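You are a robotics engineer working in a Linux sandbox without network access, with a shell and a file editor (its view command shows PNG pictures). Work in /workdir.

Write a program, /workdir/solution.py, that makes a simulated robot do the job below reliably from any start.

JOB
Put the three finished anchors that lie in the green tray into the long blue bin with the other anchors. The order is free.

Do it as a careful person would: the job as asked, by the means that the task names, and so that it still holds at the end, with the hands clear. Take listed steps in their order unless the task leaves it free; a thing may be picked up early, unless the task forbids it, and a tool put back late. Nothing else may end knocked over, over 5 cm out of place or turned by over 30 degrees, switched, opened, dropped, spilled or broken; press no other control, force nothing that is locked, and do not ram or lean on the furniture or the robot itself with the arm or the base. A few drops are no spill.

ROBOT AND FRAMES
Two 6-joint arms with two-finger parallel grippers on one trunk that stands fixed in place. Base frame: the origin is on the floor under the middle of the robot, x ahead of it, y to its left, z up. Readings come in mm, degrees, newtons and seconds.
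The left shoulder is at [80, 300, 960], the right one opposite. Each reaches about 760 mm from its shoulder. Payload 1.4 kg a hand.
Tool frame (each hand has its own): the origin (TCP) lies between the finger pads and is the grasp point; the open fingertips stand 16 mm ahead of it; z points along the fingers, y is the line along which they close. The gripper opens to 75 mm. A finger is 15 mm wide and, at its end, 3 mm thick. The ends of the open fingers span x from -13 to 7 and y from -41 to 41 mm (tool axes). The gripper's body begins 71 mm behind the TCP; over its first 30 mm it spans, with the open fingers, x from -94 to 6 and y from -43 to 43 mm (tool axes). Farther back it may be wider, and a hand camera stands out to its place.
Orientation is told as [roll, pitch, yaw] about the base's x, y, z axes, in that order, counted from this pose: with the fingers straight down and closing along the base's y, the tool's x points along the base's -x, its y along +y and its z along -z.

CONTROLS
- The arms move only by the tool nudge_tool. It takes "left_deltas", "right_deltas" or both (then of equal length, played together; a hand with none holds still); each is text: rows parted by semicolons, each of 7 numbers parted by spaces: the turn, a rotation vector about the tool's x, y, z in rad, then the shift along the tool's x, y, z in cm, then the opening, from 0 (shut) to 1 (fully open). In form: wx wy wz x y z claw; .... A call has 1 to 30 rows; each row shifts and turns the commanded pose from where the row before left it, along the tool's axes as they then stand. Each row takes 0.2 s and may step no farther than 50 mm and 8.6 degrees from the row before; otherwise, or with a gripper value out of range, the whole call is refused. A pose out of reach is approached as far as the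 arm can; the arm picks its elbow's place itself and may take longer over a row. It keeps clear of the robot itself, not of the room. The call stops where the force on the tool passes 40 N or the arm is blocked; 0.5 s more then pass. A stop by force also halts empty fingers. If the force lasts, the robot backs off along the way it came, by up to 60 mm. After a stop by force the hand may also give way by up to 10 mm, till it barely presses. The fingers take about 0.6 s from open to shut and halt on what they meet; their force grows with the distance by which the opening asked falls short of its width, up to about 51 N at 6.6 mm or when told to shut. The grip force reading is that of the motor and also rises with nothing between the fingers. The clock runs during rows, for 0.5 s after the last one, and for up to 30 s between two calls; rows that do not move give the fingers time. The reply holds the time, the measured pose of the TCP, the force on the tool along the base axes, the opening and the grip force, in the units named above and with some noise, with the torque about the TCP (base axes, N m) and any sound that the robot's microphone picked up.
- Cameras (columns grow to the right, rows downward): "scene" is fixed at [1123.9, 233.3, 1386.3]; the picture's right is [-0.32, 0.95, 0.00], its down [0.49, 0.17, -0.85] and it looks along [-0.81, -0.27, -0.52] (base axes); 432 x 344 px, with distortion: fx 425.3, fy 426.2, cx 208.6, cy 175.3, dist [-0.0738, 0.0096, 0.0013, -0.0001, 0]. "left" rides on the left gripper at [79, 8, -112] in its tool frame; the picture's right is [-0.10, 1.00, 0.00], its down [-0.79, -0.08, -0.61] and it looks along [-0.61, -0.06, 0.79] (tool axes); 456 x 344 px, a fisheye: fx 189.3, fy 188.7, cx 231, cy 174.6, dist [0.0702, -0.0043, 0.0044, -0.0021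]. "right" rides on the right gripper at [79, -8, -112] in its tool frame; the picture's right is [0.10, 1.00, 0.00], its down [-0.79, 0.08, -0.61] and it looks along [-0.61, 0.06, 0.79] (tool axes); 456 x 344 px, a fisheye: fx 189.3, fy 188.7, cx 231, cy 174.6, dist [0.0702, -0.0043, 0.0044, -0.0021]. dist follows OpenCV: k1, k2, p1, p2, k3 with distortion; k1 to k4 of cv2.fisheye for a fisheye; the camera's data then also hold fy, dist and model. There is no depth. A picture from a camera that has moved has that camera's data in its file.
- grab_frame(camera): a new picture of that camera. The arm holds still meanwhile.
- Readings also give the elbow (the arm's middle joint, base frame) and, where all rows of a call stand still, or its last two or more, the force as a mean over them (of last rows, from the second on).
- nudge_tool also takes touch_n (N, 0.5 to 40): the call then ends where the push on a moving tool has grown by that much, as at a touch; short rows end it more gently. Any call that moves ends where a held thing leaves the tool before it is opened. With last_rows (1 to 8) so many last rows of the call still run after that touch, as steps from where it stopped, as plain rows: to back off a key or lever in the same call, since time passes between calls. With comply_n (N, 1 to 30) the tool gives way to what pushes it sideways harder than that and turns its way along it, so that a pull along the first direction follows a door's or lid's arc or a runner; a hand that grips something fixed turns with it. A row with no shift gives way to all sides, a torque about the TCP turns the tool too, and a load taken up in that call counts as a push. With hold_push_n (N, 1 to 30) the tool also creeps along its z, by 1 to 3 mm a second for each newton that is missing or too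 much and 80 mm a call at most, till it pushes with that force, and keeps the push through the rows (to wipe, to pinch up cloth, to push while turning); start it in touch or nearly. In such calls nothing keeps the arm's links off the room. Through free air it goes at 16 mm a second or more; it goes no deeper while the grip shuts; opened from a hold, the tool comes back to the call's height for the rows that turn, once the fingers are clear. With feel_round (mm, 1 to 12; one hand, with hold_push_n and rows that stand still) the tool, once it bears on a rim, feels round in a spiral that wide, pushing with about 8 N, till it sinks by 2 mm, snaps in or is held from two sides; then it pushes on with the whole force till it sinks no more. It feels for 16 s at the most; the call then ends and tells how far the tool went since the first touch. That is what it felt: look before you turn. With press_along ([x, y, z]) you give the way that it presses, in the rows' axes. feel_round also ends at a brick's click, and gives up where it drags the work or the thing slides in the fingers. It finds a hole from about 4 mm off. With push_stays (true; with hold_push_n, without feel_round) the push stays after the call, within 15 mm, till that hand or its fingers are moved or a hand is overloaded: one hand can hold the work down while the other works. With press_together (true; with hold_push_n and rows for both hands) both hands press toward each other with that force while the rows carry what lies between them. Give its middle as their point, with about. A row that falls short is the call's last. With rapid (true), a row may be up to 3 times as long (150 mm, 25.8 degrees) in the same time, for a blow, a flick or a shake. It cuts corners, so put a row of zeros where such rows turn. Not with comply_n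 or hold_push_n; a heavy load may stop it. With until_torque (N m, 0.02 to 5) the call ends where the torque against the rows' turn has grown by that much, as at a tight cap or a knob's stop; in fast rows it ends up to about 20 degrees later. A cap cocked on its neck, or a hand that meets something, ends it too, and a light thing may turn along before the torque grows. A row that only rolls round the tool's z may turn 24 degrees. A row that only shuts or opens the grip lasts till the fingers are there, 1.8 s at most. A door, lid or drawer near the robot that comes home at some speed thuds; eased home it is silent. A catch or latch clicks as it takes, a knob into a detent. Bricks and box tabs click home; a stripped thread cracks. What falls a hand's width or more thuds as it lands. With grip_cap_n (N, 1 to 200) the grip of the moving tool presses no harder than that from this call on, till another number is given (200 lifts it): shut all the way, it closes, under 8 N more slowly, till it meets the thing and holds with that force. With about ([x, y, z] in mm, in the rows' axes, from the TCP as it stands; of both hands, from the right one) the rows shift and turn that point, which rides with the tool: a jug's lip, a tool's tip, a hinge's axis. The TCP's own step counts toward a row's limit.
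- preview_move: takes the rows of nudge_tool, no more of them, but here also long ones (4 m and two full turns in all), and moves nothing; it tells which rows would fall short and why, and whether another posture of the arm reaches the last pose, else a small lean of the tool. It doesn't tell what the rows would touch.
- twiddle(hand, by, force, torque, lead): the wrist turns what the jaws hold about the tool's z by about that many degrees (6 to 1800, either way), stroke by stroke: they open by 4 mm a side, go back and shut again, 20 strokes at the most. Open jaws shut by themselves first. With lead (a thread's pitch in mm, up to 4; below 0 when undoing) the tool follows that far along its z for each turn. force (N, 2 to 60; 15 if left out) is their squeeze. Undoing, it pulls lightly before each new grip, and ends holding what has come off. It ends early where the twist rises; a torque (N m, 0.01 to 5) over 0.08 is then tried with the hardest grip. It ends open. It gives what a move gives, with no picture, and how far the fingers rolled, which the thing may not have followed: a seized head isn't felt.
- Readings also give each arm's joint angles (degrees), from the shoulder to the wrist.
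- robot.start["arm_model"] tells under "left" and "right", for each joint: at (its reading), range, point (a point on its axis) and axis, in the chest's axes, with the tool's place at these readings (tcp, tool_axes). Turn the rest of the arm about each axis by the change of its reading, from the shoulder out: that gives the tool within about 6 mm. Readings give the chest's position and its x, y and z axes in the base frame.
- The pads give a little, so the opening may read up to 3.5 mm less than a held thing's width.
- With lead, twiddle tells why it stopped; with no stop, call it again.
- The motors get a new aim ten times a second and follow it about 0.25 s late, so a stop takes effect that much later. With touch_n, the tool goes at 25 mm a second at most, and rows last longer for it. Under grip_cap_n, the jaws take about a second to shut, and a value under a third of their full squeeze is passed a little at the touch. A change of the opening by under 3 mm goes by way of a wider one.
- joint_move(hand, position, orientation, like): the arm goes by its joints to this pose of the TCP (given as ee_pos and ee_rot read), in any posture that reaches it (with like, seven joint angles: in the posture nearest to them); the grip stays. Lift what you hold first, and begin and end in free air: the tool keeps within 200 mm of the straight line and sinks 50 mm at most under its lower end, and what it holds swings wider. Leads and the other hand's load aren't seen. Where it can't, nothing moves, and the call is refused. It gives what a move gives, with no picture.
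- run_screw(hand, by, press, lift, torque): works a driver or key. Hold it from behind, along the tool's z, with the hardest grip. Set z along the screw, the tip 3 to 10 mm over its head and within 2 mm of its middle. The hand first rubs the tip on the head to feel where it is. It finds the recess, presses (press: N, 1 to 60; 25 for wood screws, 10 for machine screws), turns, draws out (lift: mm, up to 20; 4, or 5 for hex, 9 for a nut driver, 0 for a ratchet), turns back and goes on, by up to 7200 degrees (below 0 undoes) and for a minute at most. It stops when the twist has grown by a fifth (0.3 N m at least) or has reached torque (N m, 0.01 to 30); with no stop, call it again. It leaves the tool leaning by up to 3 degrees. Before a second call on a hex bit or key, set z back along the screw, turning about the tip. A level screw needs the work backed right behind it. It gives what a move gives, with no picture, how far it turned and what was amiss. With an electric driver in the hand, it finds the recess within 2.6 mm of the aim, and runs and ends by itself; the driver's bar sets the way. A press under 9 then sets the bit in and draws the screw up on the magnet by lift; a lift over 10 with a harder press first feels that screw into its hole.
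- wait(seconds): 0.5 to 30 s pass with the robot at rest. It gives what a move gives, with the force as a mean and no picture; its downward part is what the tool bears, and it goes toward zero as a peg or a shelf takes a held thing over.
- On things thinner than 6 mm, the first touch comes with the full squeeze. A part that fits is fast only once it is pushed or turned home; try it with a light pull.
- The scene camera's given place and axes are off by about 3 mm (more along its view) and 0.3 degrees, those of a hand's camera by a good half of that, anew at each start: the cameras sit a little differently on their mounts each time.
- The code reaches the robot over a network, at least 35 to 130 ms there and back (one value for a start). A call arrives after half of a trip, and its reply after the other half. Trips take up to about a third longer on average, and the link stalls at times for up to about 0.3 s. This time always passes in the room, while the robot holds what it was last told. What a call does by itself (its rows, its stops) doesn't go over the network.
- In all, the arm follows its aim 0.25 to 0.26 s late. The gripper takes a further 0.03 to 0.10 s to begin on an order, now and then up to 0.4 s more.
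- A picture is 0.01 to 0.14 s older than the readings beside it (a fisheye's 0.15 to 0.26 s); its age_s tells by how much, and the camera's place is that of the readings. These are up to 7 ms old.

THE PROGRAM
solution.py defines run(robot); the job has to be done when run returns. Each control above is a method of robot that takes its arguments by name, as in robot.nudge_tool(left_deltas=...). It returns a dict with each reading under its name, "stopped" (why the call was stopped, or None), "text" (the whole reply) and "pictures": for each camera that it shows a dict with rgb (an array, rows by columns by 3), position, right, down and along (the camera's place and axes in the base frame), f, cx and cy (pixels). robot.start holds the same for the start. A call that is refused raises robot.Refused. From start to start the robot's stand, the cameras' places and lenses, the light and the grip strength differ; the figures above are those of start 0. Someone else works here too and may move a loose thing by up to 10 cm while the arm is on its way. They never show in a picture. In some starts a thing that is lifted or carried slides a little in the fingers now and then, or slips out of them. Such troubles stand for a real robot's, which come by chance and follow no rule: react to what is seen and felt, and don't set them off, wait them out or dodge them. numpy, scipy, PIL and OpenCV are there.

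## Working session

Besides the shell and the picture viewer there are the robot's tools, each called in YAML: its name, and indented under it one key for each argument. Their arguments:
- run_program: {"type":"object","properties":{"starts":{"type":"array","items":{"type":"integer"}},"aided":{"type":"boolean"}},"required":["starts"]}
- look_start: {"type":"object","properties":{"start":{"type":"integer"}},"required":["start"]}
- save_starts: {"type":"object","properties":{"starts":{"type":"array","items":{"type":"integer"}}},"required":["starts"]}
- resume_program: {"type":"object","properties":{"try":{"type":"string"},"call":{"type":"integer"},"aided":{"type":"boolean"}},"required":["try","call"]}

Start 0 reads:
clock: 0.0
left_ee_pos: [397.7, 298.9, 884.8]
left_ee_rot: [0.1, -0.2, -0.5]
left_contact_force: [-0.3, 0.0, 0.4]
left_ft_torque: [0.0, 0.01, 0.02]
left_gripper_width: 75.1
left_finger_force: 0.0
left_joint angles: [0.3, 26.7, 0.0, 93.3, 59.8, 90.1, -0.3]
left_elbow: [196.6, 300.7, 1194.0]
right_ee_pos: [397.1, -300.1, 884.2]
right_ee_rot: [-0.4, 0.0, 0.4]
right_contact_force: [-1.0, -0.4, -0.3]
right_ft_torque: [0.0, -0.03, -0.03]
right_gripper_width: 74.9
right_finger_force: 0.0
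right_joint angles: [0.2, 26.8, 0.0, 93.4, 59.8, 90.4, -0.3]
right_elbow: [198.6, -298.0, 1194.9]
chest position: [0.1, -0.1, 960.0]
chest axes: [[1.0, 0.0, 0.0], [0.0, 1.0, 0.0], [0.0, 0.0, 1.0]]
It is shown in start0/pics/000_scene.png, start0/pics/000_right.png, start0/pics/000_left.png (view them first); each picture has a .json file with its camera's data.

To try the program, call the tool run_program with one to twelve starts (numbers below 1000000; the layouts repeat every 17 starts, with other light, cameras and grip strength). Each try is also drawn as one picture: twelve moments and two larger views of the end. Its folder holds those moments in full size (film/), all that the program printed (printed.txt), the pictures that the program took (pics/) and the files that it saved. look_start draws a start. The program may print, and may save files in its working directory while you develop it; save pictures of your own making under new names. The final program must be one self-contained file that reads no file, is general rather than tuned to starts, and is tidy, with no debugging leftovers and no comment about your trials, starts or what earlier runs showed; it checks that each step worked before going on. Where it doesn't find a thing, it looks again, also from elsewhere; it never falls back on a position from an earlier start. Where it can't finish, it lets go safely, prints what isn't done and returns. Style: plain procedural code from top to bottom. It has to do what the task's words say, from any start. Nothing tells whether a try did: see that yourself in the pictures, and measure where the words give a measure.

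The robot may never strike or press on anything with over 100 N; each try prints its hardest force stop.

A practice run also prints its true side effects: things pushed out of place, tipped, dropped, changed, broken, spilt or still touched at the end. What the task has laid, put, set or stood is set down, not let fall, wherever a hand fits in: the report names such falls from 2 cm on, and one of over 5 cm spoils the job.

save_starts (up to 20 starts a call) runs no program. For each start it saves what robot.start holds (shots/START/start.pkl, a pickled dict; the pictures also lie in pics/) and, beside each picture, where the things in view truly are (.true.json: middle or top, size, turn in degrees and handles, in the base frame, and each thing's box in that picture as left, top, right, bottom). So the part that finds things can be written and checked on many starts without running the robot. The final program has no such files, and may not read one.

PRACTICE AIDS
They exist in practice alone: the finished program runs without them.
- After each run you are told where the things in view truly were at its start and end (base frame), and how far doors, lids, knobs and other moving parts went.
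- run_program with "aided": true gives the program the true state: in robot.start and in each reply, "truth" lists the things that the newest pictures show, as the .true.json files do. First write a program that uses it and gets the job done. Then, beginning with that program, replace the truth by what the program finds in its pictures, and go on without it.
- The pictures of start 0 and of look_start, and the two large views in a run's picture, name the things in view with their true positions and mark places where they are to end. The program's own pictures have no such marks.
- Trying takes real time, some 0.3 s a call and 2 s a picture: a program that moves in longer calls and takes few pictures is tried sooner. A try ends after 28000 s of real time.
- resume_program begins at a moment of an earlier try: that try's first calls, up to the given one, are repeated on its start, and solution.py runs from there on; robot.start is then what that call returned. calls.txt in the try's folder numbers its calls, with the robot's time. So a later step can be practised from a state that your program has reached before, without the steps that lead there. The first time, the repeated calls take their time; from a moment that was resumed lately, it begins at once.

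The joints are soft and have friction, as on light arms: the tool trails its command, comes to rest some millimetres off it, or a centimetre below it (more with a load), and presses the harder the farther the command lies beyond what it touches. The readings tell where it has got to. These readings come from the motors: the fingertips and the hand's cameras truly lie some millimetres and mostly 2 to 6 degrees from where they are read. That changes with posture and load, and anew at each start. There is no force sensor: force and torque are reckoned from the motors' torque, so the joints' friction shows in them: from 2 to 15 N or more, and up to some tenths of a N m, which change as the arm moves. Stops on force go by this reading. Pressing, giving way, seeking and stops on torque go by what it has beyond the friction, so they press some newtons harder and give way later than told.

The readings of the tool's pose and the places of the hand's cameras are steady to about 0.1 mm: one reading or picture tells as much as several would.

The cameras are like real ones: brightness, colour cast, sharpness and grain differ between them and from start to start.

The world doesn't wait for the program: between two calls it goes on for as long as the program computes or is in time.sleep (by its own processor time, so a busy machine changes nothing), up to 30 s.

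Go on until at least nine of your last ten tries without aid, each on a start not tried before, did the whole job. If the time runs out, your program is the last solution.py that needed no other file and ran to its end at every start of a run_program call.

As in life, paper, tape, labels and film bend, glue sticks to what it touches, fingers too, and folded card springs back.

```bash
cd /workdir; ls -laR . | head -50; cat start0/pics/*.json; nproc; free -g
```

```text
.:
total 16
drwxr-xr-x  4 agent agent 4096 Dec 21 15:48 .
drwxr-xr-x 22 root  root  4096 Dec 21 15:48 ..
drwxr-xr-x  2 agent agent 4096 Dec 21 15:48 pics
drwxr-xr-x  3 agent agent 4096 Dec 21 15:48 start0

./pics:
total 8
drwxr-xr-x 2 agent agent 4096 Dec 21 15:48 .
drwxr-xr-x 4 agent agent 4096 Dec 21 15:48 ..

./start0:
total 12
drwxr-xr-x 3 agent agent 4096 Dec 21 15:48 .
drwxr-xr-x 4 agent agent 4096 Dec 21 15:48 ..
drwxr-xr-x 2 agent agent 4096 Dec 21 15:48 pics

./start0/pics:
total 652
drwxr-xr-x 2 agent agent   4096 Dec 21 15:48 .
drwxr-xr-x 3 agent agent   4096 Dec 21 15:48 ..
-rw-r--r-- 1 agent agent    272 Jan  1  1970 000_left.json
-rw-r--r-- 1 agent agent 226433 Jan  1  1970 000_left.png
-rw-r--r-- 1 agent agent    271 Jan  1  1970 000_right.json
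-rw-r--r-- 1 agent agent 198596 Jan  1  1970 000_right.png
-rw-r--r-- 1 agent agent    276 Jan  1  1970 000_scene.json
-rw-r--r-- 1 agent agent 216783 Jan  1  1970 000_scene.png
{"position": [318.6, 307.7, 997.1], "right": [0.1057, 0.9944, 0.0032], "down": [0.784, -0.0854, 0.6148], "along": [0.6116, -0.0625, -0.7887], "f": 189.3, "cx": 231.0, "cy": 174.6, "fy": 188.7, "dist": [0.0702, -0.0043, 0.0044, -0.0021], "model": "fisheye", "age_s": 0.194}{"position": [317.9, -307.6, 995.9], "right": [-0.106, 0.9943, -0.0052], "down": [0.7862, 0.087, 0.6119], "along": [0.6088, 0.0607, -0.791], "f": 189.3, "cx": 231.0, "cy": 174.6, "fy": 188.7, "dist": [0.0702, -0.0043, 0.0044, -0.0021], "model": "fisheye", "age_s": 0.223}{"position": [1123.9, 233.3, 1386.3], "right": [-0.3209, 0.9471, 0.0], "down": [0.4934, 0.1671, -0.8536], "along": [-0.8085, -0.2739, -0.5209], "f": 425.3, "cx": 208.6, "cy": 175.3, "fy": 426.2, "dist": [-0.0738, 0.0096, 0.0013, -0.0001, 0], "model": "radial", "age_s": 0.069}2
               total        used        free      shared  buff/cache   available
Mem:               3           0           3           0           0           3
Swap:              0           0           0
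```

View /workdir/start0/pics/000_scene.png

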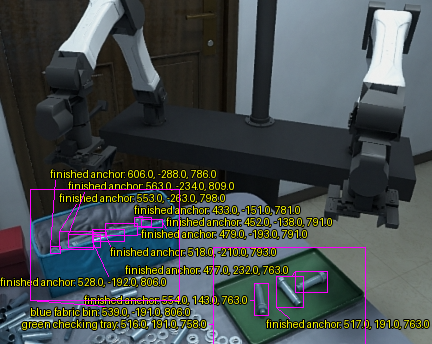

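View /workdir/start0/pics/000_right.png

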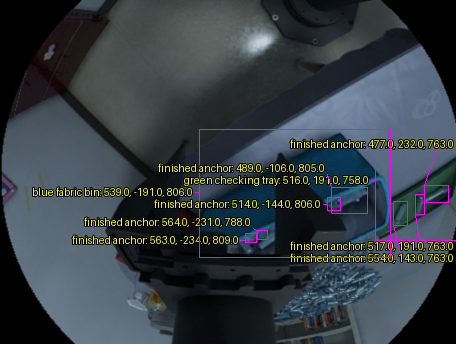

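View /workdir/start0/pics/000_left.png

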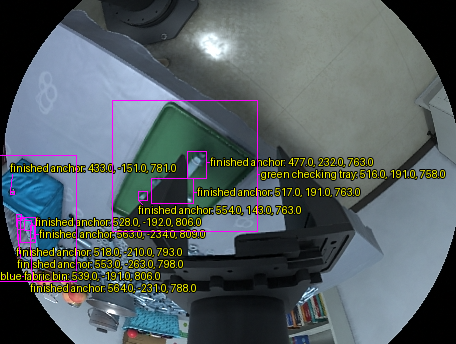

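save_starts:
  starts: [0,1,2,3,4,5,6,7,8,9,10,11,12,13,14,15,16]

```text
shots/0: start.pkl, pics/000_scene.true.json, pics/000_right.true.json, pics/000_left.true.json
shots/1: start.pkl, pics/000_scene.true.json, pics/000_right.true.json, pics/000_left.true.json
shots/2: start.pkl, pics/000_scene.true.json, pics/000_right.true.json, pics/000_left.true.json
shots/3: start.pkl, pics/000_scene.true.json, pics/000_right.true.json, pics/000_left.true.json
shots/4: start.pkl, pics/000_scene.true.json, pics/000_right.true.json, pics/000_left.true.json
shots/5: start.pkl, pics/000_scene.true.json, pics/000_right.true.json, pics/000_left.true.json
shots/6: start.pkl, pics/000_scene.true.json, pics/000_right.true.json, pics/000_left.true.json
shots/7: start.pkl, pics/000_scene.true.json, pics/000_right.true.json, pics/000_left.true.json
shots/8: start.pkl, pics/000_scene.true.json, pics/000_right.true.json, pics/000_left.true.json
shots/9: start.pkl, pics/000_scene.true.json, pics/000_right.true.json, pics/000_left.true.json
shots/10: start.pkl, pics/000_scene.true.json, pics/000_right.true.json, pics/000_left.true.json
shots/11: start.pkl, pics/000_scene.true.json, pics/000_right.true.json, pics/000_left.true.json
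shots/12: start.pkl, pics/000_scene.true.json, pics/000_right.true.json, pics/000_left.true.json
shots/13: start.pkl, pics/000_scene.true.json, pics/000_right.true.json, pics/000_left.true.json
shots/14: start.pkl, pics/000_scene.true.json, pics/000_right.true.json, pics/000_left.true.json
shots/15: start.pkl, pics/000_scene.true.json, pics/000_right.true.json, pics/000_left.true.json
shots/16: start.pkl, pics/000_scene.true.json, pics/000_right.true.json, pics/000_left.true.json
```

```bash
cd /workdir; ls shots/0 shots/0/pics; cat shots/0/pics/000_scene.true.json; echo; python3 -c "
import pickle
d=pickle.load(open('shots/0/start.pkl','rb'))
for k,v in d.items():
    if k=='pictures':
        for c,p in v.items(): print(c,{a:(b if a!='rgb' else b.shape) for a,b in p.items()})
    else: print(repr(k),':',v)
"; python3 -c "import cv2,scipy,numpy,sys;print(cv2.__version__,scipy.__version__,numpy.__version__,sys.version)"; pip list 2>/dev/null
```

```text
shots/0:
pics
start.pkl

shots/0/pics:
000_left.json
000_left.png
000_left.true.json
000_right.json
000_right.png
000_right.true.json
000_scene.json
000_scene.png
000_scene.true.json
{"time_s": 0.0, "things": [{"name": "finished anchor", "centre": [477.0, 232.0, 763.0], "size": [21.0, 21.0, 75.0], "yaw": -134.0, "tilt": 87, "foot_top_z": [748.0, 778.0], "box": [295, 271, 327, 292]}, {"name": "finished anchor", "centre": [517.0, 191.0, 763.0], "size": [21.0, 21.0, 75.0], "yaw": 45.0, "tilt": 86, "foot_top_z": [750.0, 776.0], "box": [276, 276, 303, 307]}, {"name": "finished anchor", "centre": [554.0, 143.0, 763.0], "size": [21.0, 21.0, 75.0], "yaw": 98.0, "tilt": 87, "foot_top_z": [748.0, 778.0], "box": [254, 283, 268, 315]}, {"name": "finished anchor", "centre": [479.0, -193.0, 791.0], "size": [21.0, 21.0, 75.0], "yaw":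 95.0, "tilt": 76, "foot_top_z": [769.0, 813.0], "box": [105, 223, 137, 235]}, {"name": "finished anchor", "centre": [518.0, -210.0, 793.0], "size": [21.0, 21.0, 75.0], "yaw": 6.0, "tilt": 100, "foot_top_z": [772.0, 813.0], "box": [92, 232, 106, 236]}, {"name": "finished anchor", "centre": [433.0, -151.0, 781.0], "size": [21.0, 21.0, 75.0], "yaw": 136.0, "tilt": 51, "foot_top_z": [749.0, 814.0], "box": [134, 217, 151, 226]}, {"name": "finished anchor", "centre": [553.0, -263.0, 798.0], "size": [21.0, 21.0, 75.0], "yaw": -146.0, "tilt": 106, "foot_top_z": [777.0, 819.0], "box": [59, 231, 93, 249]}, {"name": "finished anchor", "centre": [528.0, -192.0, 806.0], "size": [21.0, 21.0, 75.0], "yaw": -134.0, "tilt": 92, "foot_top_z": [790.0, 822.0], "box": [92, 229, 124, 241]}, {"name": "finished anchor", "centre": [452.0, -138.0, 791.0], "size": [21.0, 21.0, 75.0], "yaw": 1.0, "tilt": 123, "foot_top_z": [761.0, 820.0], "box": [141, 219, 162, 227]}, {"name": "finished anchor", "centre": [563.0, -234.0, 809.0], "size": [21.0, 21.0, 75.0], "yaw": 52.0, "tilt": 77, "foot_top_z": [786.0, 831.0], "box": [68, 234, 100, 247]}, {"name": "blue fabric bin", "centre": [539.0, -191.0, 806.0], "size": [119.0, 277.0, 112.0], "yaw": -135.0, "tilt": 0, "foot_top_z": [750.0, 862.0], "box": [30, 189, 179, 300]}, {"name": "finished anchor", "centre": [564.0, -231.0, 788.0], "size": [21.0, 21.0, 75.0], "yaw": -133.0, "tilt": 140, "foot_top_z": [751.0, 825.0]}, {"name": "green checking tray", "centre": [516.0, 191.0, 758.0], "size": [160.0, 260.0, 16.0], "yaw": -135.0, "tilt": 0, "foot_top_z": [750.0, 766.0], "box": [213, 247, 365, 349]}, {"name": "finished anchor", "centre": [514.0, -144.0, 806.0], "size": [21.0, 21.0, 75.0], "yaw": 52.0, "tilt": 85, "foot_top_z": [790.0, 822.0]}, {"name": "finished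 anchor", "centre": [606.0, -288.0, 786.0], "size": [21.0, 21.0, 75.0], "yaw": 115.0, "tilt": 96, "foot_top_z": [768.0, 803.0], "box": [50, 246, 60, 253]}, {"name": "finished anchor", "centre": [489.0, -106.0, 805.0], "size": [21.0, 21.0, 75.0], "yaw": 72.0, "tilt": 99, "foot_top_z": [786.0, 825.0]}]}
'stopped' : None
'text' : clock: 0.0
left_ee_pos: [397.7, 298.9, 884.8]
left_ee_rot: [0.1, -0.2, -0.5]
left_contact_force: [-0.3, 0.0, 0.4]
left_ft_torque: [0.0, 0.01, 0.02]
left_gripper_width: 75.1
left_finger_force: 0.0
left_joint angles: [0.3, 26.7, 0.0, 93.3, 59.8, 90.1, -0.3]
left_elbow: [196.6, 300.7, 1194.0]
right_ee_pos: [397.1, -300.1, 884.2]
right_ee_rot: [-0.4, 0.0, 0.4]
right_contact_force: [-1.0, -0.4, -0.3]
right_ft_torque: [0.0, -0.03, -0.03]
right_gripper_width: 74.9
right_finger_force: 0.0
right_joint angles: [0.2, 26.8, 0.0, 93.4, 59.8, 90.4, -0.3]
right_elbow: [198.6, -298.0, 1194.9]
chest position: [0.1, -0.1, 960.0]
chest axes: [[1.0, 0.0, 0.0], [0.0, 1.0, 0.0], [0.0, 0.0, 1.0]]
'clock' : 0.0
'left_ee_pos' : [397.7, 298.9, 884.8]
'left_ee_rot' : [0.1, -0.2, -0.5]
'left_contact_force' : [-0.3, 0.0, 0.4]
'left_ft_torque' : [0.0, 0.01, 0.02]
'left_gripper_width' : 75.1
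'left_finger_force' : 0.0
'left_joint angles' : [0.3, 26.7, 0.0, 93.3, 59.8, 90.1, -0.3]
'left_elbow' : [196.6, 300.7, 1194.0]
'right_ee_pos' : [397.1, -300.1, 884.2]
'right_ee_rot' : [-0.4, 0.0, 0.4]
'right_contact_force' : [-1.0, -0.4, -0.3]
'right_ft_torque' : [0.0, -0.03, -0.03]
'right_gripper_width' : 74.9
'right_finger_force' : 0.0
'right_joint angles' : [0.2, 26.8, 0.0, 93.4, 59.8, 90.4, -0.3]
'right_elbow' : [198.6, -298.0, 1194.9]
'chest position' : [0.1, -0.1, 960.0]
'chest axes' : [[1.0, 0.0, 0.0], [0.0, 1.0, 0.0], [0.0, 0.0, 1.0]]
scene {'position': array([1123.9,  233.3, 1386.3]), 'right': array([-0.3209,  0.9471,  0.    ]), 'down': array([ 0.4934,  0.1671, -0.8536]), 'along': array([-0.8085, -0.2739, -0.5209]), 'f': 425.3, 'cx': 208.6, 'cy': 175.3, 'fy': 426.2, 'dist': array([-0.0738,  0.0096,  0.0013, -0.0001,  0.    ]), 'model': 'radial', 'age_s': 0.069, 'rgb': (344, 432, 3)}
right {'position': array([ 317.9, -307.6,  995.9]), 'right': array([-0.106 ,  0.9943, -0.0052]), 'down': array([0.7862, 0.087 , 0.6119]), 'along': array([ 0.6088,  0.0607, -0.791 ]), 'f': 189.3, 'cx': 231.0, 'cy': 174.6, 'fy': 188.7, 'dist': array([ 0.0702, -0.0043,  0.0044, -0.0021]), 'model': 'fisheye', 'age_s': 0.223, 'rgb': (344, 456, 3)}
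left {'position': array([318.6, 307.7, 997.1]), 'right': array([0.1057, 0.9944, 0.0032]), 'down': array([ 0.784 , -0.0854,  0.6148]), 'along': array([ 0.6116, -0.0625, -0.7887]), 'f': 189.3, 'cx': 231.0, 'cy': 174.6, 'fy': 188.7, 'dist': array([ 0.0702, -0.0043,  0.0044, -0.0021]), 'model': 'fisheye', 'age_s': 0.194, 'rgb': (344, 456, 3)}
'arm_model' : {'left': {'at': [0.27, 26.69, 0.0, 93.32, 59.78, 90.11, -0.25], 'range': [[-148.0, 173.0], [-88.0, 118.0], [0.0, 0.0], [2.0, 175.0], [-88.0, 88.0], [2.0, 178.0], [-118.0, 118.0]], 'point': [[60.0, 300.0, -40.9], [80.0, 299.9, 0.0], [80.0, 299.9, 0.0], [198.6, 299.3, 235.9], [440.7, 298.2, 165.3], [480.5, 298.0, 91.5], [441.2, 298.3, 56.0]], 'axis': [[0.0, 0.0, -1.0], [0.0047, 1.0, 0.0], [0.0, 0.0, 0.0], [0.0047, 1.0, 0.0], [0.0047, 1.0, 0.0], [1.0, -0.0047, 0.0038], [-0.0038, -0.0018, 1.0]], 'slides': [False, False, False, False, False, False, False], 'tcp': [397.7, 298.9, -75.2], 'tool_axes': [[-1.0, 0.0091, -0.0038], [0.0091, 1.0, 0.0019], [0.0038, 0.0018, -1.0]]}, 'right': {'at': [0.18, 26.78, 0.0, 93.37, 59.82, 90.36, -0.27], 'range': [[-148.0, 173.0], [-88.0, 118.0], [0.0, 0.0], [2.0, 175.0], [-88.0, 88.0], [2.0, 178.0], [-118.0, 118.0]], 'point': [[60.0, -300.0, -40.9], [80.0, -299.9, 0.0], [80.0, -299.9, 0.0], [199.0, -299.5, 235.7], [440.9, -298.8, 164.5], [480.5, -298.7, 90.5], [441.0, -299.0, 55.2]], 'axis': [[0.0, 0.0, 1.0], [-0.0031, 1.0, 0.0], [0.0, 0.0, 0.0], [-0.0031, 1.0, 0.0], [-0.0031, 1.0, 0.0], [-1.0, -0.0031, -0.0005], [0.0005, -0.0063, -1.0]], 'slides': [False, False, False, False, False, False, False], 'tcp': [397.1, -300.2, -75.8], 'tool_axes': [[-1.0, -0.0078, -0.0005], [-0.0078, 1.0, -0.0063], [0.0005, -0.0063, -1.0]]}}
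4.12.0 1.16.1 2.3.5 3.13.15 (main, Aug  5 2026, 12:25:43) [GCC 15.3.0]
```

```bash
cd /workdir; mkdir -p dev; cat > dev/mont.py <<'E'
import pickle,cv2,numpy as np,sys
def load(s): return pickle.load(open(f'/workdir/shots/{s}/start.pkl','rb'))
def mont(ims,n):
    h=max(i.shape[0] for i in ims);w=max(i.shape[1] for i in ims)
    r=(len(ims)+n-1)//n
    o=np.zeros((r*h,n*w,3),np.uint8)
    for k,i in enumerate(ims):
        o[k//n*h:k//n*h+i.shape[0],k%n*w:k%n*w+i.shape[1]]=i
    return o
if __name__=='__main__':
    for name,ss in (('a',range(0,9)),('b',range(9,17))):
        ims=[]
        for s in ss:
            im=load(s)['pictures']['scene']['rgb'][:,:,::-1].copy()
            cv2.putText(im,str(s),(5,20),0,0.7,(0,255,255),2)
            ims.append(im)
        cv2.imwrite(f'/workdir/dev/scene_{name}.png',mont(ims,3))
E
python3 dev/mont.py
```

```text
(no output)
```

View /workdir/dev/scene_a.png

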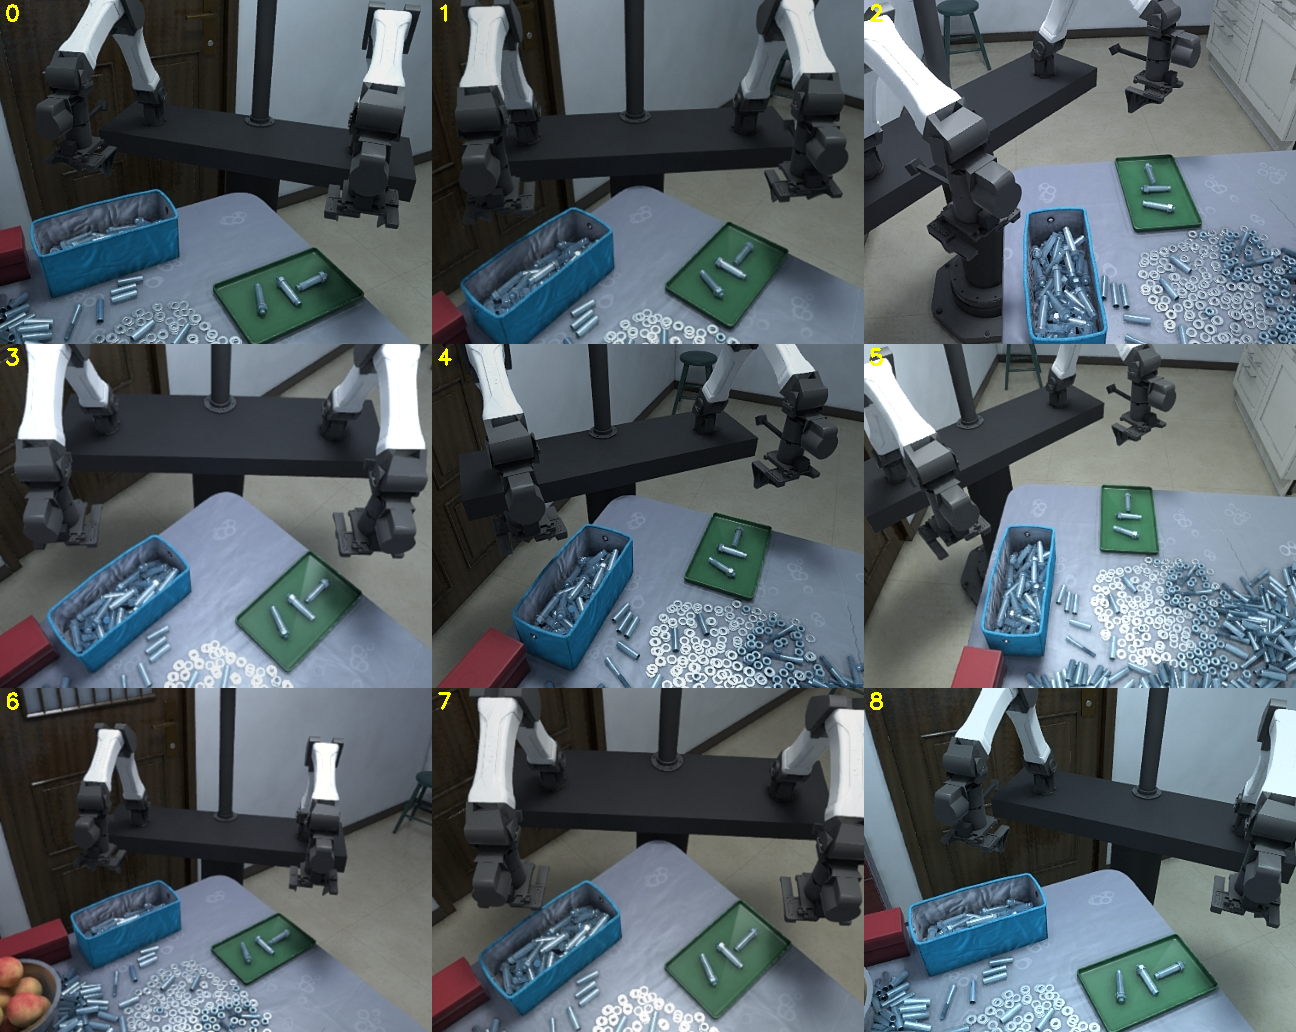

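View /workdir/dev/scene_b.png

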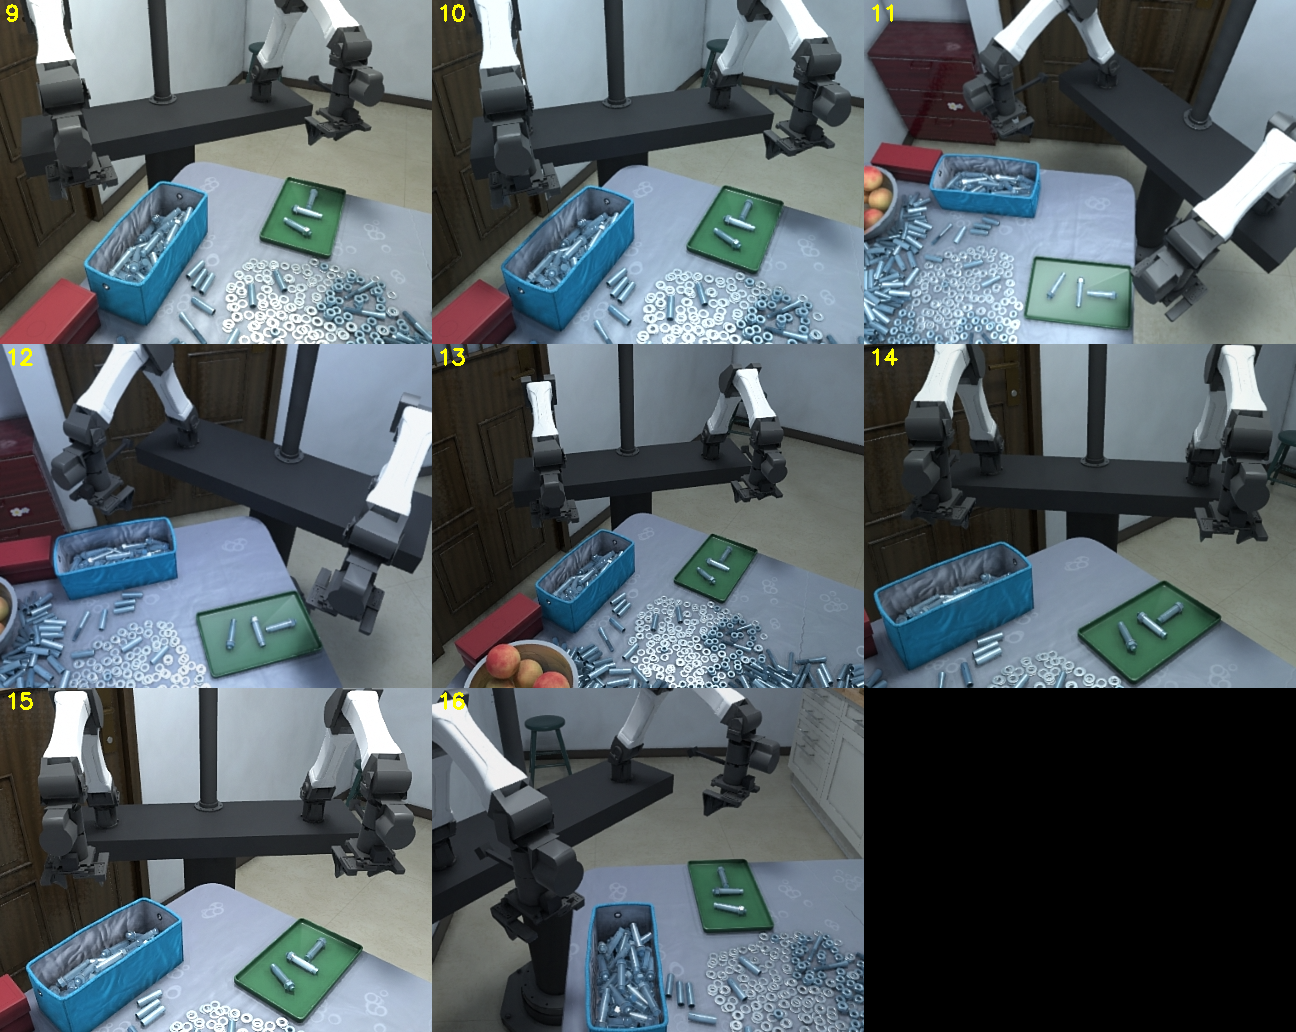

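```bash
cd /workdir; cat > dev/truth.py <<'E'
import json,numpy as np
from mont import load
for s in range(17):
    T={}
    for c in ('scene','left','right'):
        for t in json.load(open(f'/workdir/shots/{s}/pics/000_{c}.true.json'))['things']:
            T[(t['name'],tuple(t['centre']))]=t
    d=load(s)
    print('---',s,d['left_ee_pos'],d['right_ee_pos'],'cam',d['pictures']['scene']['position'],d['pictures']['scene']['f'],d['pictures']['scene']['rgb'].shape,d['pictures']['left']['f'],d['pictures']['left']['rgb'].shape)
    top=[]
    for t in T.values():
        if t['name']!='finished anchor' or t['centre'][1]>0: print('  ',t['name'],t['centre'],t['size'],t['yaw'],t['tilt'],t['foot_top_z'])
        else: top.append(t['foot_top_z'][1])
    print('   tops',sorted(top))
E
cd dev; python3 truth.py
```

```text
--- 0 [397.7, 298.9, 884.8] [397.1, -300.1, 884.2] cam [1123.9  233.3 1386.3] 425.3 (344, 432, 3) 189.3 (344, 456, 3)
   finished anchor [477.0, 232.0, 763.0] [21.0, 21.0, 75.0] -134.0 87 [748.0, 778.0]
   finished anchor [517.0, 191.0, 763.0] [21.0, 21.0, 75.0] 45.0 86 [750.0, 776.0]
   finished anchor [554.0, 143.0, 763.0] [21.0, 21.0, 75.0] 98.0 87 [748.0, 778.0]
   blue fabric bin [539.0, -191.0, 806.0] [119.0, 277.0, 112.0] -135.0 0 [750.0, 862.0]
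   green checking tray [516.0, 191.0, 758.0] [160.0, 260.0, 16.0] -135.0 0 [750.0, 766.0]
   tops [803.0, 813.0, 813.0, 814.0, 819.0, 820.0, 822.0, 822.0, 825.0, 825.0, 831.0]
--- 1 [396.4, 299.4, 885.1] [397.2, -299.3, 884.4] cam [1102.4  -94.6 1453.3] 436.2 (344, 432, 3) 189.3 (344, 456, 3)
   finished anchor [442.0, 197.0, 763.0] [21.0, 21.0, 75.0] -134.0 87 [748.0, 778.0]
   finished anchor [481.0, 156.0, 763.0] [21.0, 21.0, 75.0] 45.0 86 [750.0, 776.0]
   finished anchor [519.0, 108.0, 763.0] [21.0, 21.0, 75.0] 98.0 87 [748.0, 778.0]
   blue fabric bin [503.0, -226.0, 806.0] [119.0, 277.0, 112.0] -135.0 0 [750.0, 862.0]
   tops [799.0, 811.0, 813.0, 813.0, 814.0, 819.0, 820.0, 822.0, 822.0, 825.0, 831.0, 831.0]Traceback (most recent call last):
  File "/workdir/dev/truth.py", line 7, in <module>
    T[(t['name'],tuple(t['centre']))]=t
                       ~^^^^^^^^^^
KeyError: 'centre'
```

```bash
cd /workdir/dev; python3 -c "
from mont import *
ims=[]
for s in (0,2,9,11):
  for c in ('left','right'):
    ims.append(load(s)['pictures'][c]['rgb'][:,:,::-1].copy())
cv2.imwrite('hands.png',mont(ims[:6],3))
im=load(9)['pictures']['scene']['rgb'][:,:,::-1]
cv2.imwrite('big.png',cv2.resize(im[150:,50:400],None,fx=4,fy=4,interpolation=cv2.INTER_CUBIC))
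"
```

```text
(no output)
```

View /workdir/dev/hands.png

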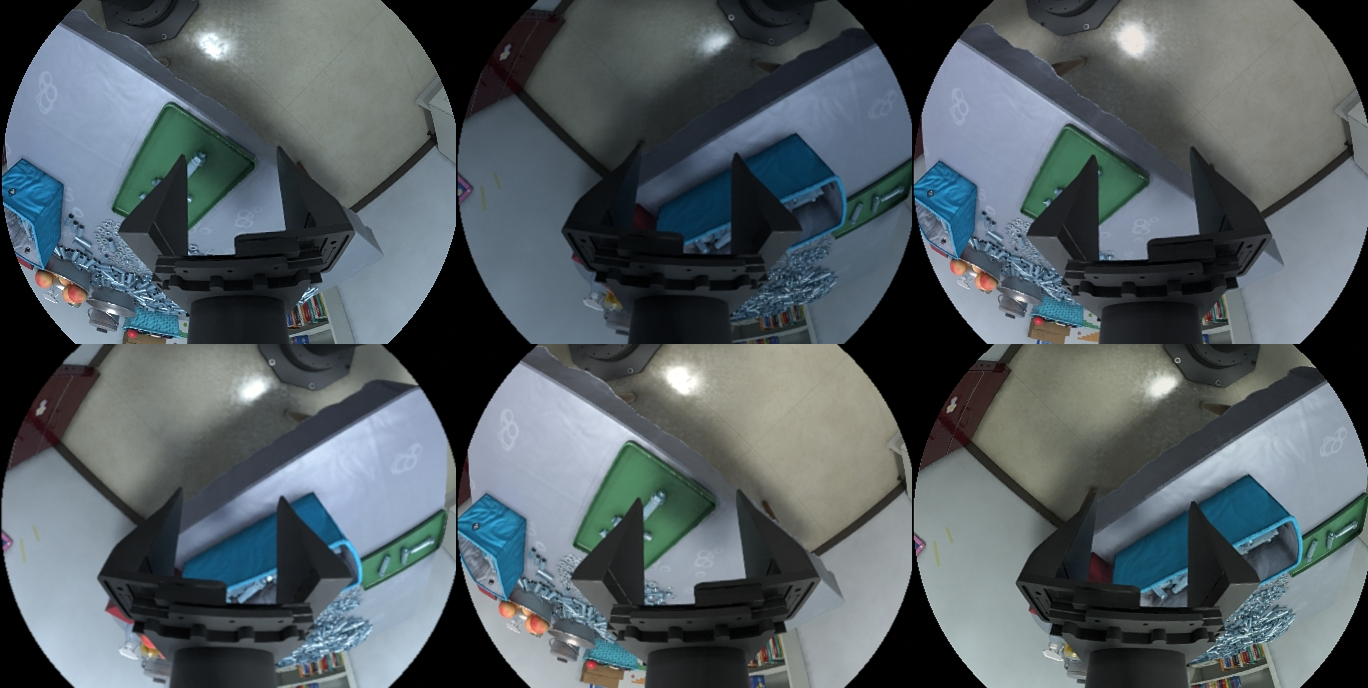

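View /workdir/dev/big.png

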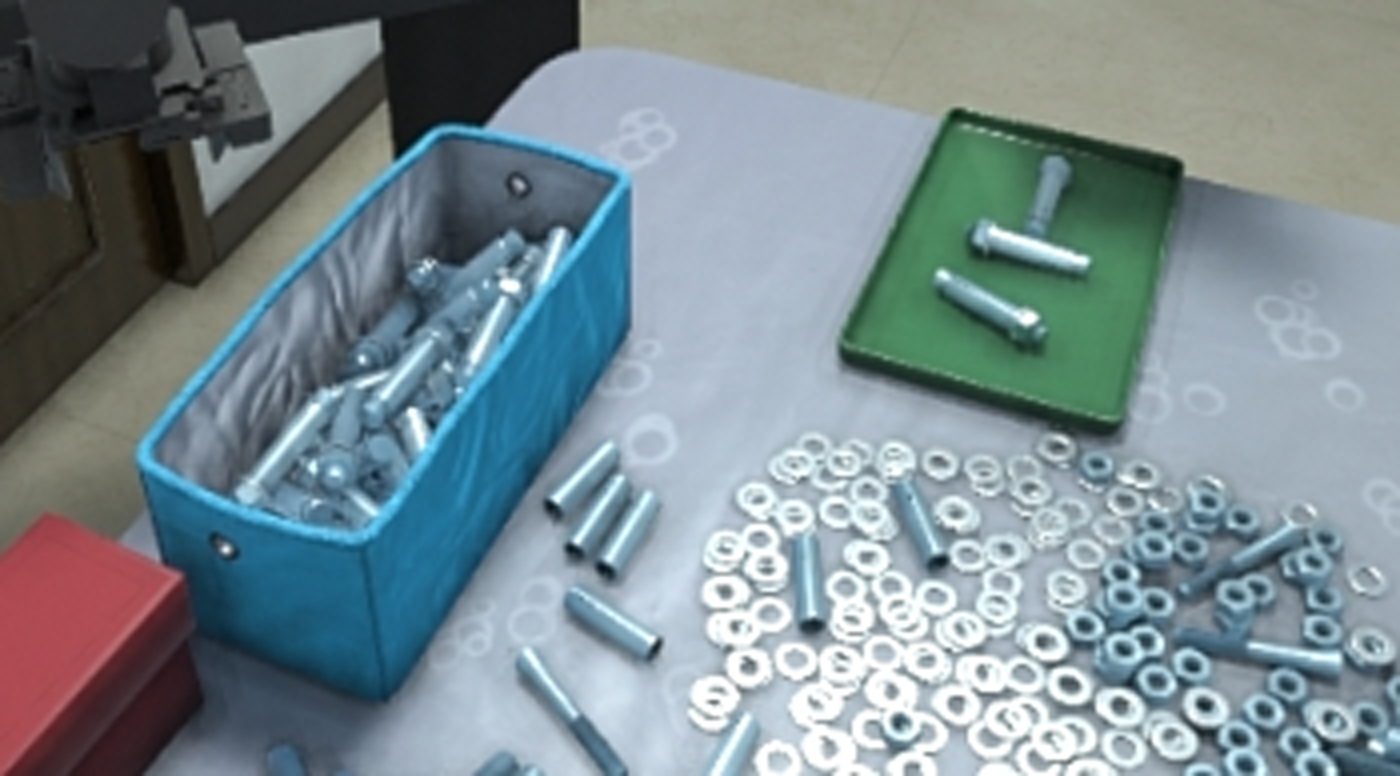

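```bash
cd /workdir/dev; cat > truth.py <<'E'
import json,numpy as np
from mont import load
for s in range(17):
    T={}
    for c in ('scene','left','right'):
        for t in json.load(open(f'/workdir/shots/{s}/pics/000_{c}.true.json'))['things']:
            if 'centre' not in t: print('   ??',t); continue
            T[(t['name'],tuple(t['centre']))]=t
    d=load(s)
    print('---',s,d['left_ee_pos'],'cam',d['pictures']['scene']['position'],d['pictures']['scene']['f'],d['pictures']['scene']['rgb'].shape,d['pictures']['left']['f'],d['pictures']['left']['rgb'].shape)
    top=[]
    for t in T.values():
        if t['name']!='finished anchor' or t['centre'][1]>0: print('  ',t['name'][:14],t['centre'],t['yaw'],t['tilt'],t['foot_top_z'])
        else: top.append(t['foot_top_z'][1])
    print('   tops',max(top),len(top))
E
python3 truth.py | cut -c1-220
```

```text
--- 0 [397.7, 298.9, 884.8] cam [1123.9  233.3 1386.3] 425.3 (344, 432, 3) 189.3 (344, 456, 3)
   finished ancho [477.0, 232.0, 763.0] -134.0 87 [748.0, 778.0]
   finished ancho [517.0, 191.0, 763.0] 45.0 86 [750.0, 776.0]
   finished ancho [554.0, 143.0, 763.0] 98.0 87 [748.0, 778.0]
   blue fabric bi [539.0, -191.0, 806.0] -135.0 0 [750.0, 862.0]
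   green checking [516.0, 191.0, 758.0] -135.0 0 [750.0, 766.0]
   tops 831.0 11
--- 1 [396.4, 299.4, 885.1] cam [1102.4  -94.6 1453.3] 436.2 (344, 432, 3) 189.3 (344, 456, 3)
   finished ancho [442.0, 197.0, 763.0] -134.0 87 [748.0, 778.0]
   finished ancho [481.0, 156.0, 763.0] 45.0 86 [750.0, 776.0]
   finished ancho [519.0, 108.0, 763.0] 98.0 87 [748.0, 778.0]
   blue fabric bi [503.0, -226.0, 806.0] -135.0 0 [750.0, 862.0]
   tops 831.0 12
   ?? {'name': 'blue fabric bin', 'top': [574.0, -226.0, 754.0], 'size': [100.0, 256.0], 'yaw': -135.0}
   ?? {'name': 'blue fabric bin', 'top': [574.0, -226.0, 754.0], 'size': [100.0, 256.0], 'yaw': -135.0}
   ?? {'name': 'blue fabric bin', 'top': [574.0, -226.0, 754.0], 'size': [100.0, 256.0], 'yaw': -135.0}
--- 2 [396.2, 299.7, 884.6] cam [ 895.5 -588.2 1483.7] 436.2 (344, 432, 3) 189.3 (344, 456, 3)
   finished ancho [513.0, 197.0, 763.0] -134.0 87 [748.0, 778.0]
   finished ancho [552.0, 156.0, 763.0] 45.0 86 [750.0, 776.0]
   finished ancho [590.0, 108.0, 763.0] 98.0 87 [748.0, 778.0]
   tops 831.0 12
   ?? {'name': 'blue fabric bin', 'top': [539.0, -191.0, 754.0], 'size': [100.0, 256.0], 'yaw': -135.0}
   ?? {'name': 'blue fabric bin', 'top': [539.0, -191.0, 754.0], 'size': [100.0, 256.0], 'yaw': -135.0}
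   ?? {'name': 'blue fabric bin', 'top': [539.0, -191.0, 754.0], 'size': [100.0, 256.0], 'yaw': -135.0}
--- 3 [397.6, 300.5, 884.8] cam [ 921.7    7.9 1661.9] 436.2 (344, 432, 3) 189.3 (344, 456, 3)
   finished ancho [477.0, 232.0, 763.0] -134.0 87 [748.0, 778.0]
   finished ancho [517.0, 191.0, 763.0] 45.0 86 [750.0, 776.0]
   finished ancho [554.0, 143.0, 763.0] 98.0 87 [748.0, 778.0]
   blue fabric bi [539.0, -191.0, 806.0] -135.0 0 [750.0, 862.0]
   tops 831.0 11
--- 4 [397.6, 299.6, 884.8] cam [1054.4 -312.  1455. ] 404.3 (344, 432, 3) 189.3 (344, 456, 3)
   finished ancho [442.0, 197.0, 763.0] -134.0 87 [748.0, 778.0]
   finished ancho [481.0, 156.0, 763.0] 45.0 86 [750.0, 776.0]
   finished ancho [519.0, 108.0, 763.0] 98.0 87 [748.0, 778.0]
   blue fabric bi [503.0, -226.0, 806.0] -135.0 0 [750.0, 862.0]
   tops 831.0 12
--- 5 [393.1, 303.1, 889.5] cam [ 988.9 -438.8 1529.7] 362.6 (344, 432, 3) 189.3 (344, 456, 3)
   finished ancho [513.0, 197.0, 763.0] -134.0 87 [748.0, 778.0]
   finished ancho [552.0, 156.0, 763.0] 45.0 86 [750.0, 776.0]
   finished ancho [590.0, 108.0, 763.0] 98.0 87 [748.0, 778.0]
   blue fabric bi [574.0, -226.0, 806.0] -135.0 0 [750.0, 862.0]
   tops 831.0 12
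--- 6 [397.1, 302.4, 885.8] cam [1415.   190.3 1621.4] 436.2 (344, 432, 3) 189.3 (344, 456, 3)
   finished ancho [477.0, 232.0, 763.0] -134.0 87 [748.0, 778.0]
   finished ancho [517.0, 191.0, 763.0] 45.0 86 [750.0, 776.0]
   finished ancho [554.0, 143.0, 763.0] 98.0 87 [748.0, 778.0]
   blue fabric bi [539.0, -191.0, 806.0] -135.0 0 [750.0, 862.0]
   green checking [516.0, 191.0, 758.0] -135.0 0 [750.0, 766.0]
   tops 831.0 11
   ?? {'name': 'blue fabric bin', 'top': [503.0, -226.0, 754.0], 'size': [100.0, 256.0], 'yaw': -135.0}
   ?? {'name': 'blue fabric bin', 'top': [503.0, -226.0, 754.0], 'size': [100.0, 256.0], 'yaw': -135.0}
   ?? {'name': 'blue fabric bin', 'top': [503.0, -226.0, 754.0], 'size': [100.0, 256.0], 'yaw': -135.0}
--- 7 [397.5, 299.4, 885.1] cam [ 893.9  -18.4 1664.3] 436.2 (344, 432, 3) 189.3 (344, 456, 3)
   finished ancho [442.0, 197.0, 763.0] -134.0 87 [748.0, 778.0]
   finished ancho [481.0, 156.0, 763.0] 45.0 86 [750.0, 776.0]
   finished ancho [519.0, 108.0, 763.0] 98.0 87 [748.0, 778.0]
   blue fabric bi [503.0, -226.0, 806.0] -135.0 0 [750.0, 862.0]
   tops 831.0 11
--- 8 [397.1, 300.1, 885.3] cam [1089.2  199.2 1498.6] 412.7 (344, 432, 3) 189.3 (344, 456, 3)
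   finished ancho [513.0, 197.0, 763.0] -134.0 87 [748.0, 778.0]
   finished ancho [552.0, 156.0, 763.0] 45.0 86 [750.0, 776.0]
   finished ancho [590.0, 108.0, 763.0] 98.0 87 [748.0, 778.0]
   blue fabric bi [574.0, -226.0, 806.0] -135.0 0 [750.0, 862.0]
   green checking [552.0, 156.0, 758.0] -135.0 0 [750.0, 766.0]
   tops 831.0 11
--- 9 [397.0, 300.9, 885.2] cam [1126.  -305.8 1376.1] 400.9 (344, 432, 3) 189.3 (344, 456, 3)
   finished ancho [477.0, 232.0, 763.0] -134.0 87 [748.0, 778.0]
   finished ancho [517.0, 191.0, 763.0] 45.0 86 [750.0, 776.0]
   finished ancho [554.0, 143.0, 763.0] 98.0 87 [748.0, 778.0]
   blue fabric bi [539.0, -191.0, 806.0] -135.0 0 [750.0, 862.0]
   tops 831.0 12
--- 10 [398.1, 300.8, 885.7] cam [1108.8 -269.4 1397. ] 409.5 (344, 432, 3) 189.3 (344, 456, 3)
   finished ancho [442.0, 197.0, 763.0] -134.0 87 [748.0, 778.0]
   finished ancho [481.0, 156.0, 763.0] 45.0 86 [750.0, 776.0]
   finished ancho [519.0, 108.0, 763.0] 98.0 87 [748.0, 778.0]
   blue fabric bi [503.0, -226.0, 806.0] -135.0 0 [750.0, 862.0]
   tops 831.0 12
--- 11 [397.0, 300.6, 885.6] cam [ 739.   359.7 1662.8] 358.0 (344, 432, 3) 189.3 (344, 456, 3)
   finished ancho [513.0, 197.0, 763.0] -134.0 87 [748.0, 778.0]
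   finished ancho [552.0, 156.0, 763.0] 45.0 86 [750.0, 776.0]
   finished ancho [590.0, 108.0, 763.0] 98.0 87 [748.0, 778.0]
   blue fabric bi [574.0, -226.0, 806.0] -135.0 0 [750.0, 862.0]
   tops 831.0 12
--- 12 [394.1, 297.2, 890.2] cam [ 897.2  265.5 1580.1] 385.3 (344, 432, 3) 189.3 (344, 456, 3)
   finished ancho [442.0, 197.0, 763.0] -134.0 87 [748.0, 778.0]
   finished ancho [481.0, 156.0, 763.0] 45.0 86 [750.0, 776.0]
   finished ancho [519.0, 108.0, 763.0] 98.0 87 [748.0, 778.0]
   blue fabric bi [503.0, -226.0, 806.0] -135.0 0 [750.0, 862.0]
   tops 831.0 12
--- 13 [399.0, 301.2, 885.4] cam [1458.2 -269.2 1624.2] 436.2 (344, 432, 3) 189.3 (344, 456, 3)
   finished ancho [513.0, 197.0, 763.0] -134.0 87 [748.0, 778.0]
   finished ancho [552.0, 156.0, 763.0] 45.0 86 [750.0, 776.0]
   finished ancho [590.0, 108.0, 763.0] 98.0 87 [748.0, 778.0]
   blue fabric bi [574.0, -226.0, 806.0] -135.0 0 [750.0, 862.0]
   tops 831.0 12
--- 14 [398.7, 298.4, 885.2] cam [1210.9   74.4 1373.5] 436.2 (344, 432, 3) 189.3 (344, 456, 3)
   finished ancho [513.0, 197.0, 763.0] -134.0 87 [748.0, 778.0]
   finished ancho [552.0, 156.0, 763.0] 45.0 86 [750.0, 776.0]
   finished ancho [590.0, 108.0, 763.0] 98.0 87 [748.0, 778.0]
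   blue fabric bi [574.0, -226.0, 806.0] -135.0 0 [750.0, 862.0]
   green checking [552.0, 156.0, 758.0] -135.0 0 [750.0, 766.0]
   tops 831.0 11
--- 15 [398.7, 300.6, 885.7] cam [1206.   -75.3 1402.8] 436.2 (344, 432, 3) 189.3 (344, 456, 3)
   finished ancho [513.0, 197.0, 763.0] -134.0 87 [748.0, 778.0]
   finished ancho [552.0, 156.0, 763.0] 45.0 86 [750.0, 776.0]
   finished ancho [590.0, 108.0, 763.0] 98.0 87 [748.0, 778.0]
   blue fabric bi [574.0, -226.0, 806.0] -135.0 0 [750.0, 862.0]
   tops 831.0 12
--- 16 [399.5, 302.8, 885.3] cam [ 940.1 -595.5 1435.2] 436.2 (344, 432, 3) 189.3 (344, 456, 3)
   finished ancho [513.0, 197.0, 763.0] -134.0 87 [748.0, 778.0]
   finished ancho [552.0, 156.0, 763.0] 45.0 86 [750.0, 776.0]
   finished ancho [590.0, 108.0, 763.0] 98.0 87 [748.0, 778.0]
   tops 831.0 13
```

```bash
cd /workdir/dev; cat > lib0.py <<'E'
import numpy as np, cv2, pickle, time
from scipy.spatial.transform import Rotation as Rot
DOWN=np.diag([-1.,1.,-1.])
def pose(r,h):
    return np.array(r[h+'_ee_pos'],float), Rot.from_euler('xyz',r[h+'_ee_rot'],degrees=True).as_matrix()@DOWN
def rows_to(p0,R0,p1,R1,claw,step=30,turn=6,n=None):
    rv=Rot.from_matrix(R0.T@R1).as_rotvec()
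    n=n or max(1,int(np.ceil(max(np.linalg.norm(p1-p0)/step,np.degrees(np.linalg.norm(rv))/turn))))
    rows=[];R=R0
    for i in range(n):
        d=R.T@(p1-p0)/n/10
        rows.append(' '.join('%.5f'%v for v in [*(rv/n),*d,claw]))
        R=R@Rot.from_rotvec(rv/n).as_matrix()
    return rows
def orient(yaw,tilt=0):
    return Rot.from_euler('z',yaw,degrees=True).as_matrix()@Rot.from_euler('y',-tilt,degrees=True).as_matrix()@DOWN
def show(r,h):
    print('  ',r['clock'],r['stopped'],r[h+'_ee_pos'],r[h+'_ee_rot'],'F',r[h+'_contact_force'],'w',r[h+'_gripper_width'],r[h+'_finger_force'],'q',r[h+'_joint angles'])
E
cat lib0.py > ../solution.py; cat >> ../solution.py <<'E'
def run(robot):
    log=[]
    cmd={h:pose(robot.start,h) for h in ('left','right')}
    def go(h,p,R,claw=1,**k):
        p=np.array(p,float)
        rows=rows_to(*cmd[h],p,R,claw)
        r=robot.nudge_tool(**{h+'_deltas':';'.join(rows)},**k)
        cmd[h]=(p,R)
        print('cmd',p,Rot.from_matrix(R@DOWN).as_euler('xyz',degrees=True).round(1),list(r['pictures']));show(r,h)
        log.append(r)
        return r
    def grab(c):
        r=robot.grab_frame(camera=c);log.append(r);return r
    r=go('left',[470,200,900],orient(-15,0))
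    print(r['text'])
    r=grab('left');print(r['text'], list(r))
    go('left',[500,190,860],orient(-15,10));grab('left')
    go('left',[517,191,820],orient(45,0));grab('left')
    go('left',[477,232,820],orient(-45,0));grab('left')
    go('left',[554,143,820],orient(8,20));grab('left')
    go('left',[450,0,920],orient(-40,20));grab('left')
    go('left',[490,-140,920],orient(-45,35));grab('left');grab('scene');grab('right')
    go('left',[450,100,920],orient(-40,20))
    go('right',[420,-300,980],orient(0,0))
    go('right',[500,-200,980],orient(0,0));grab('right')
    go('right',[500,-150,960],orient(-45,0));grab('right');grab('scene')
    pickle.dump(log,open('log.pkl','wb'))
E
```

```text
(no output)
```

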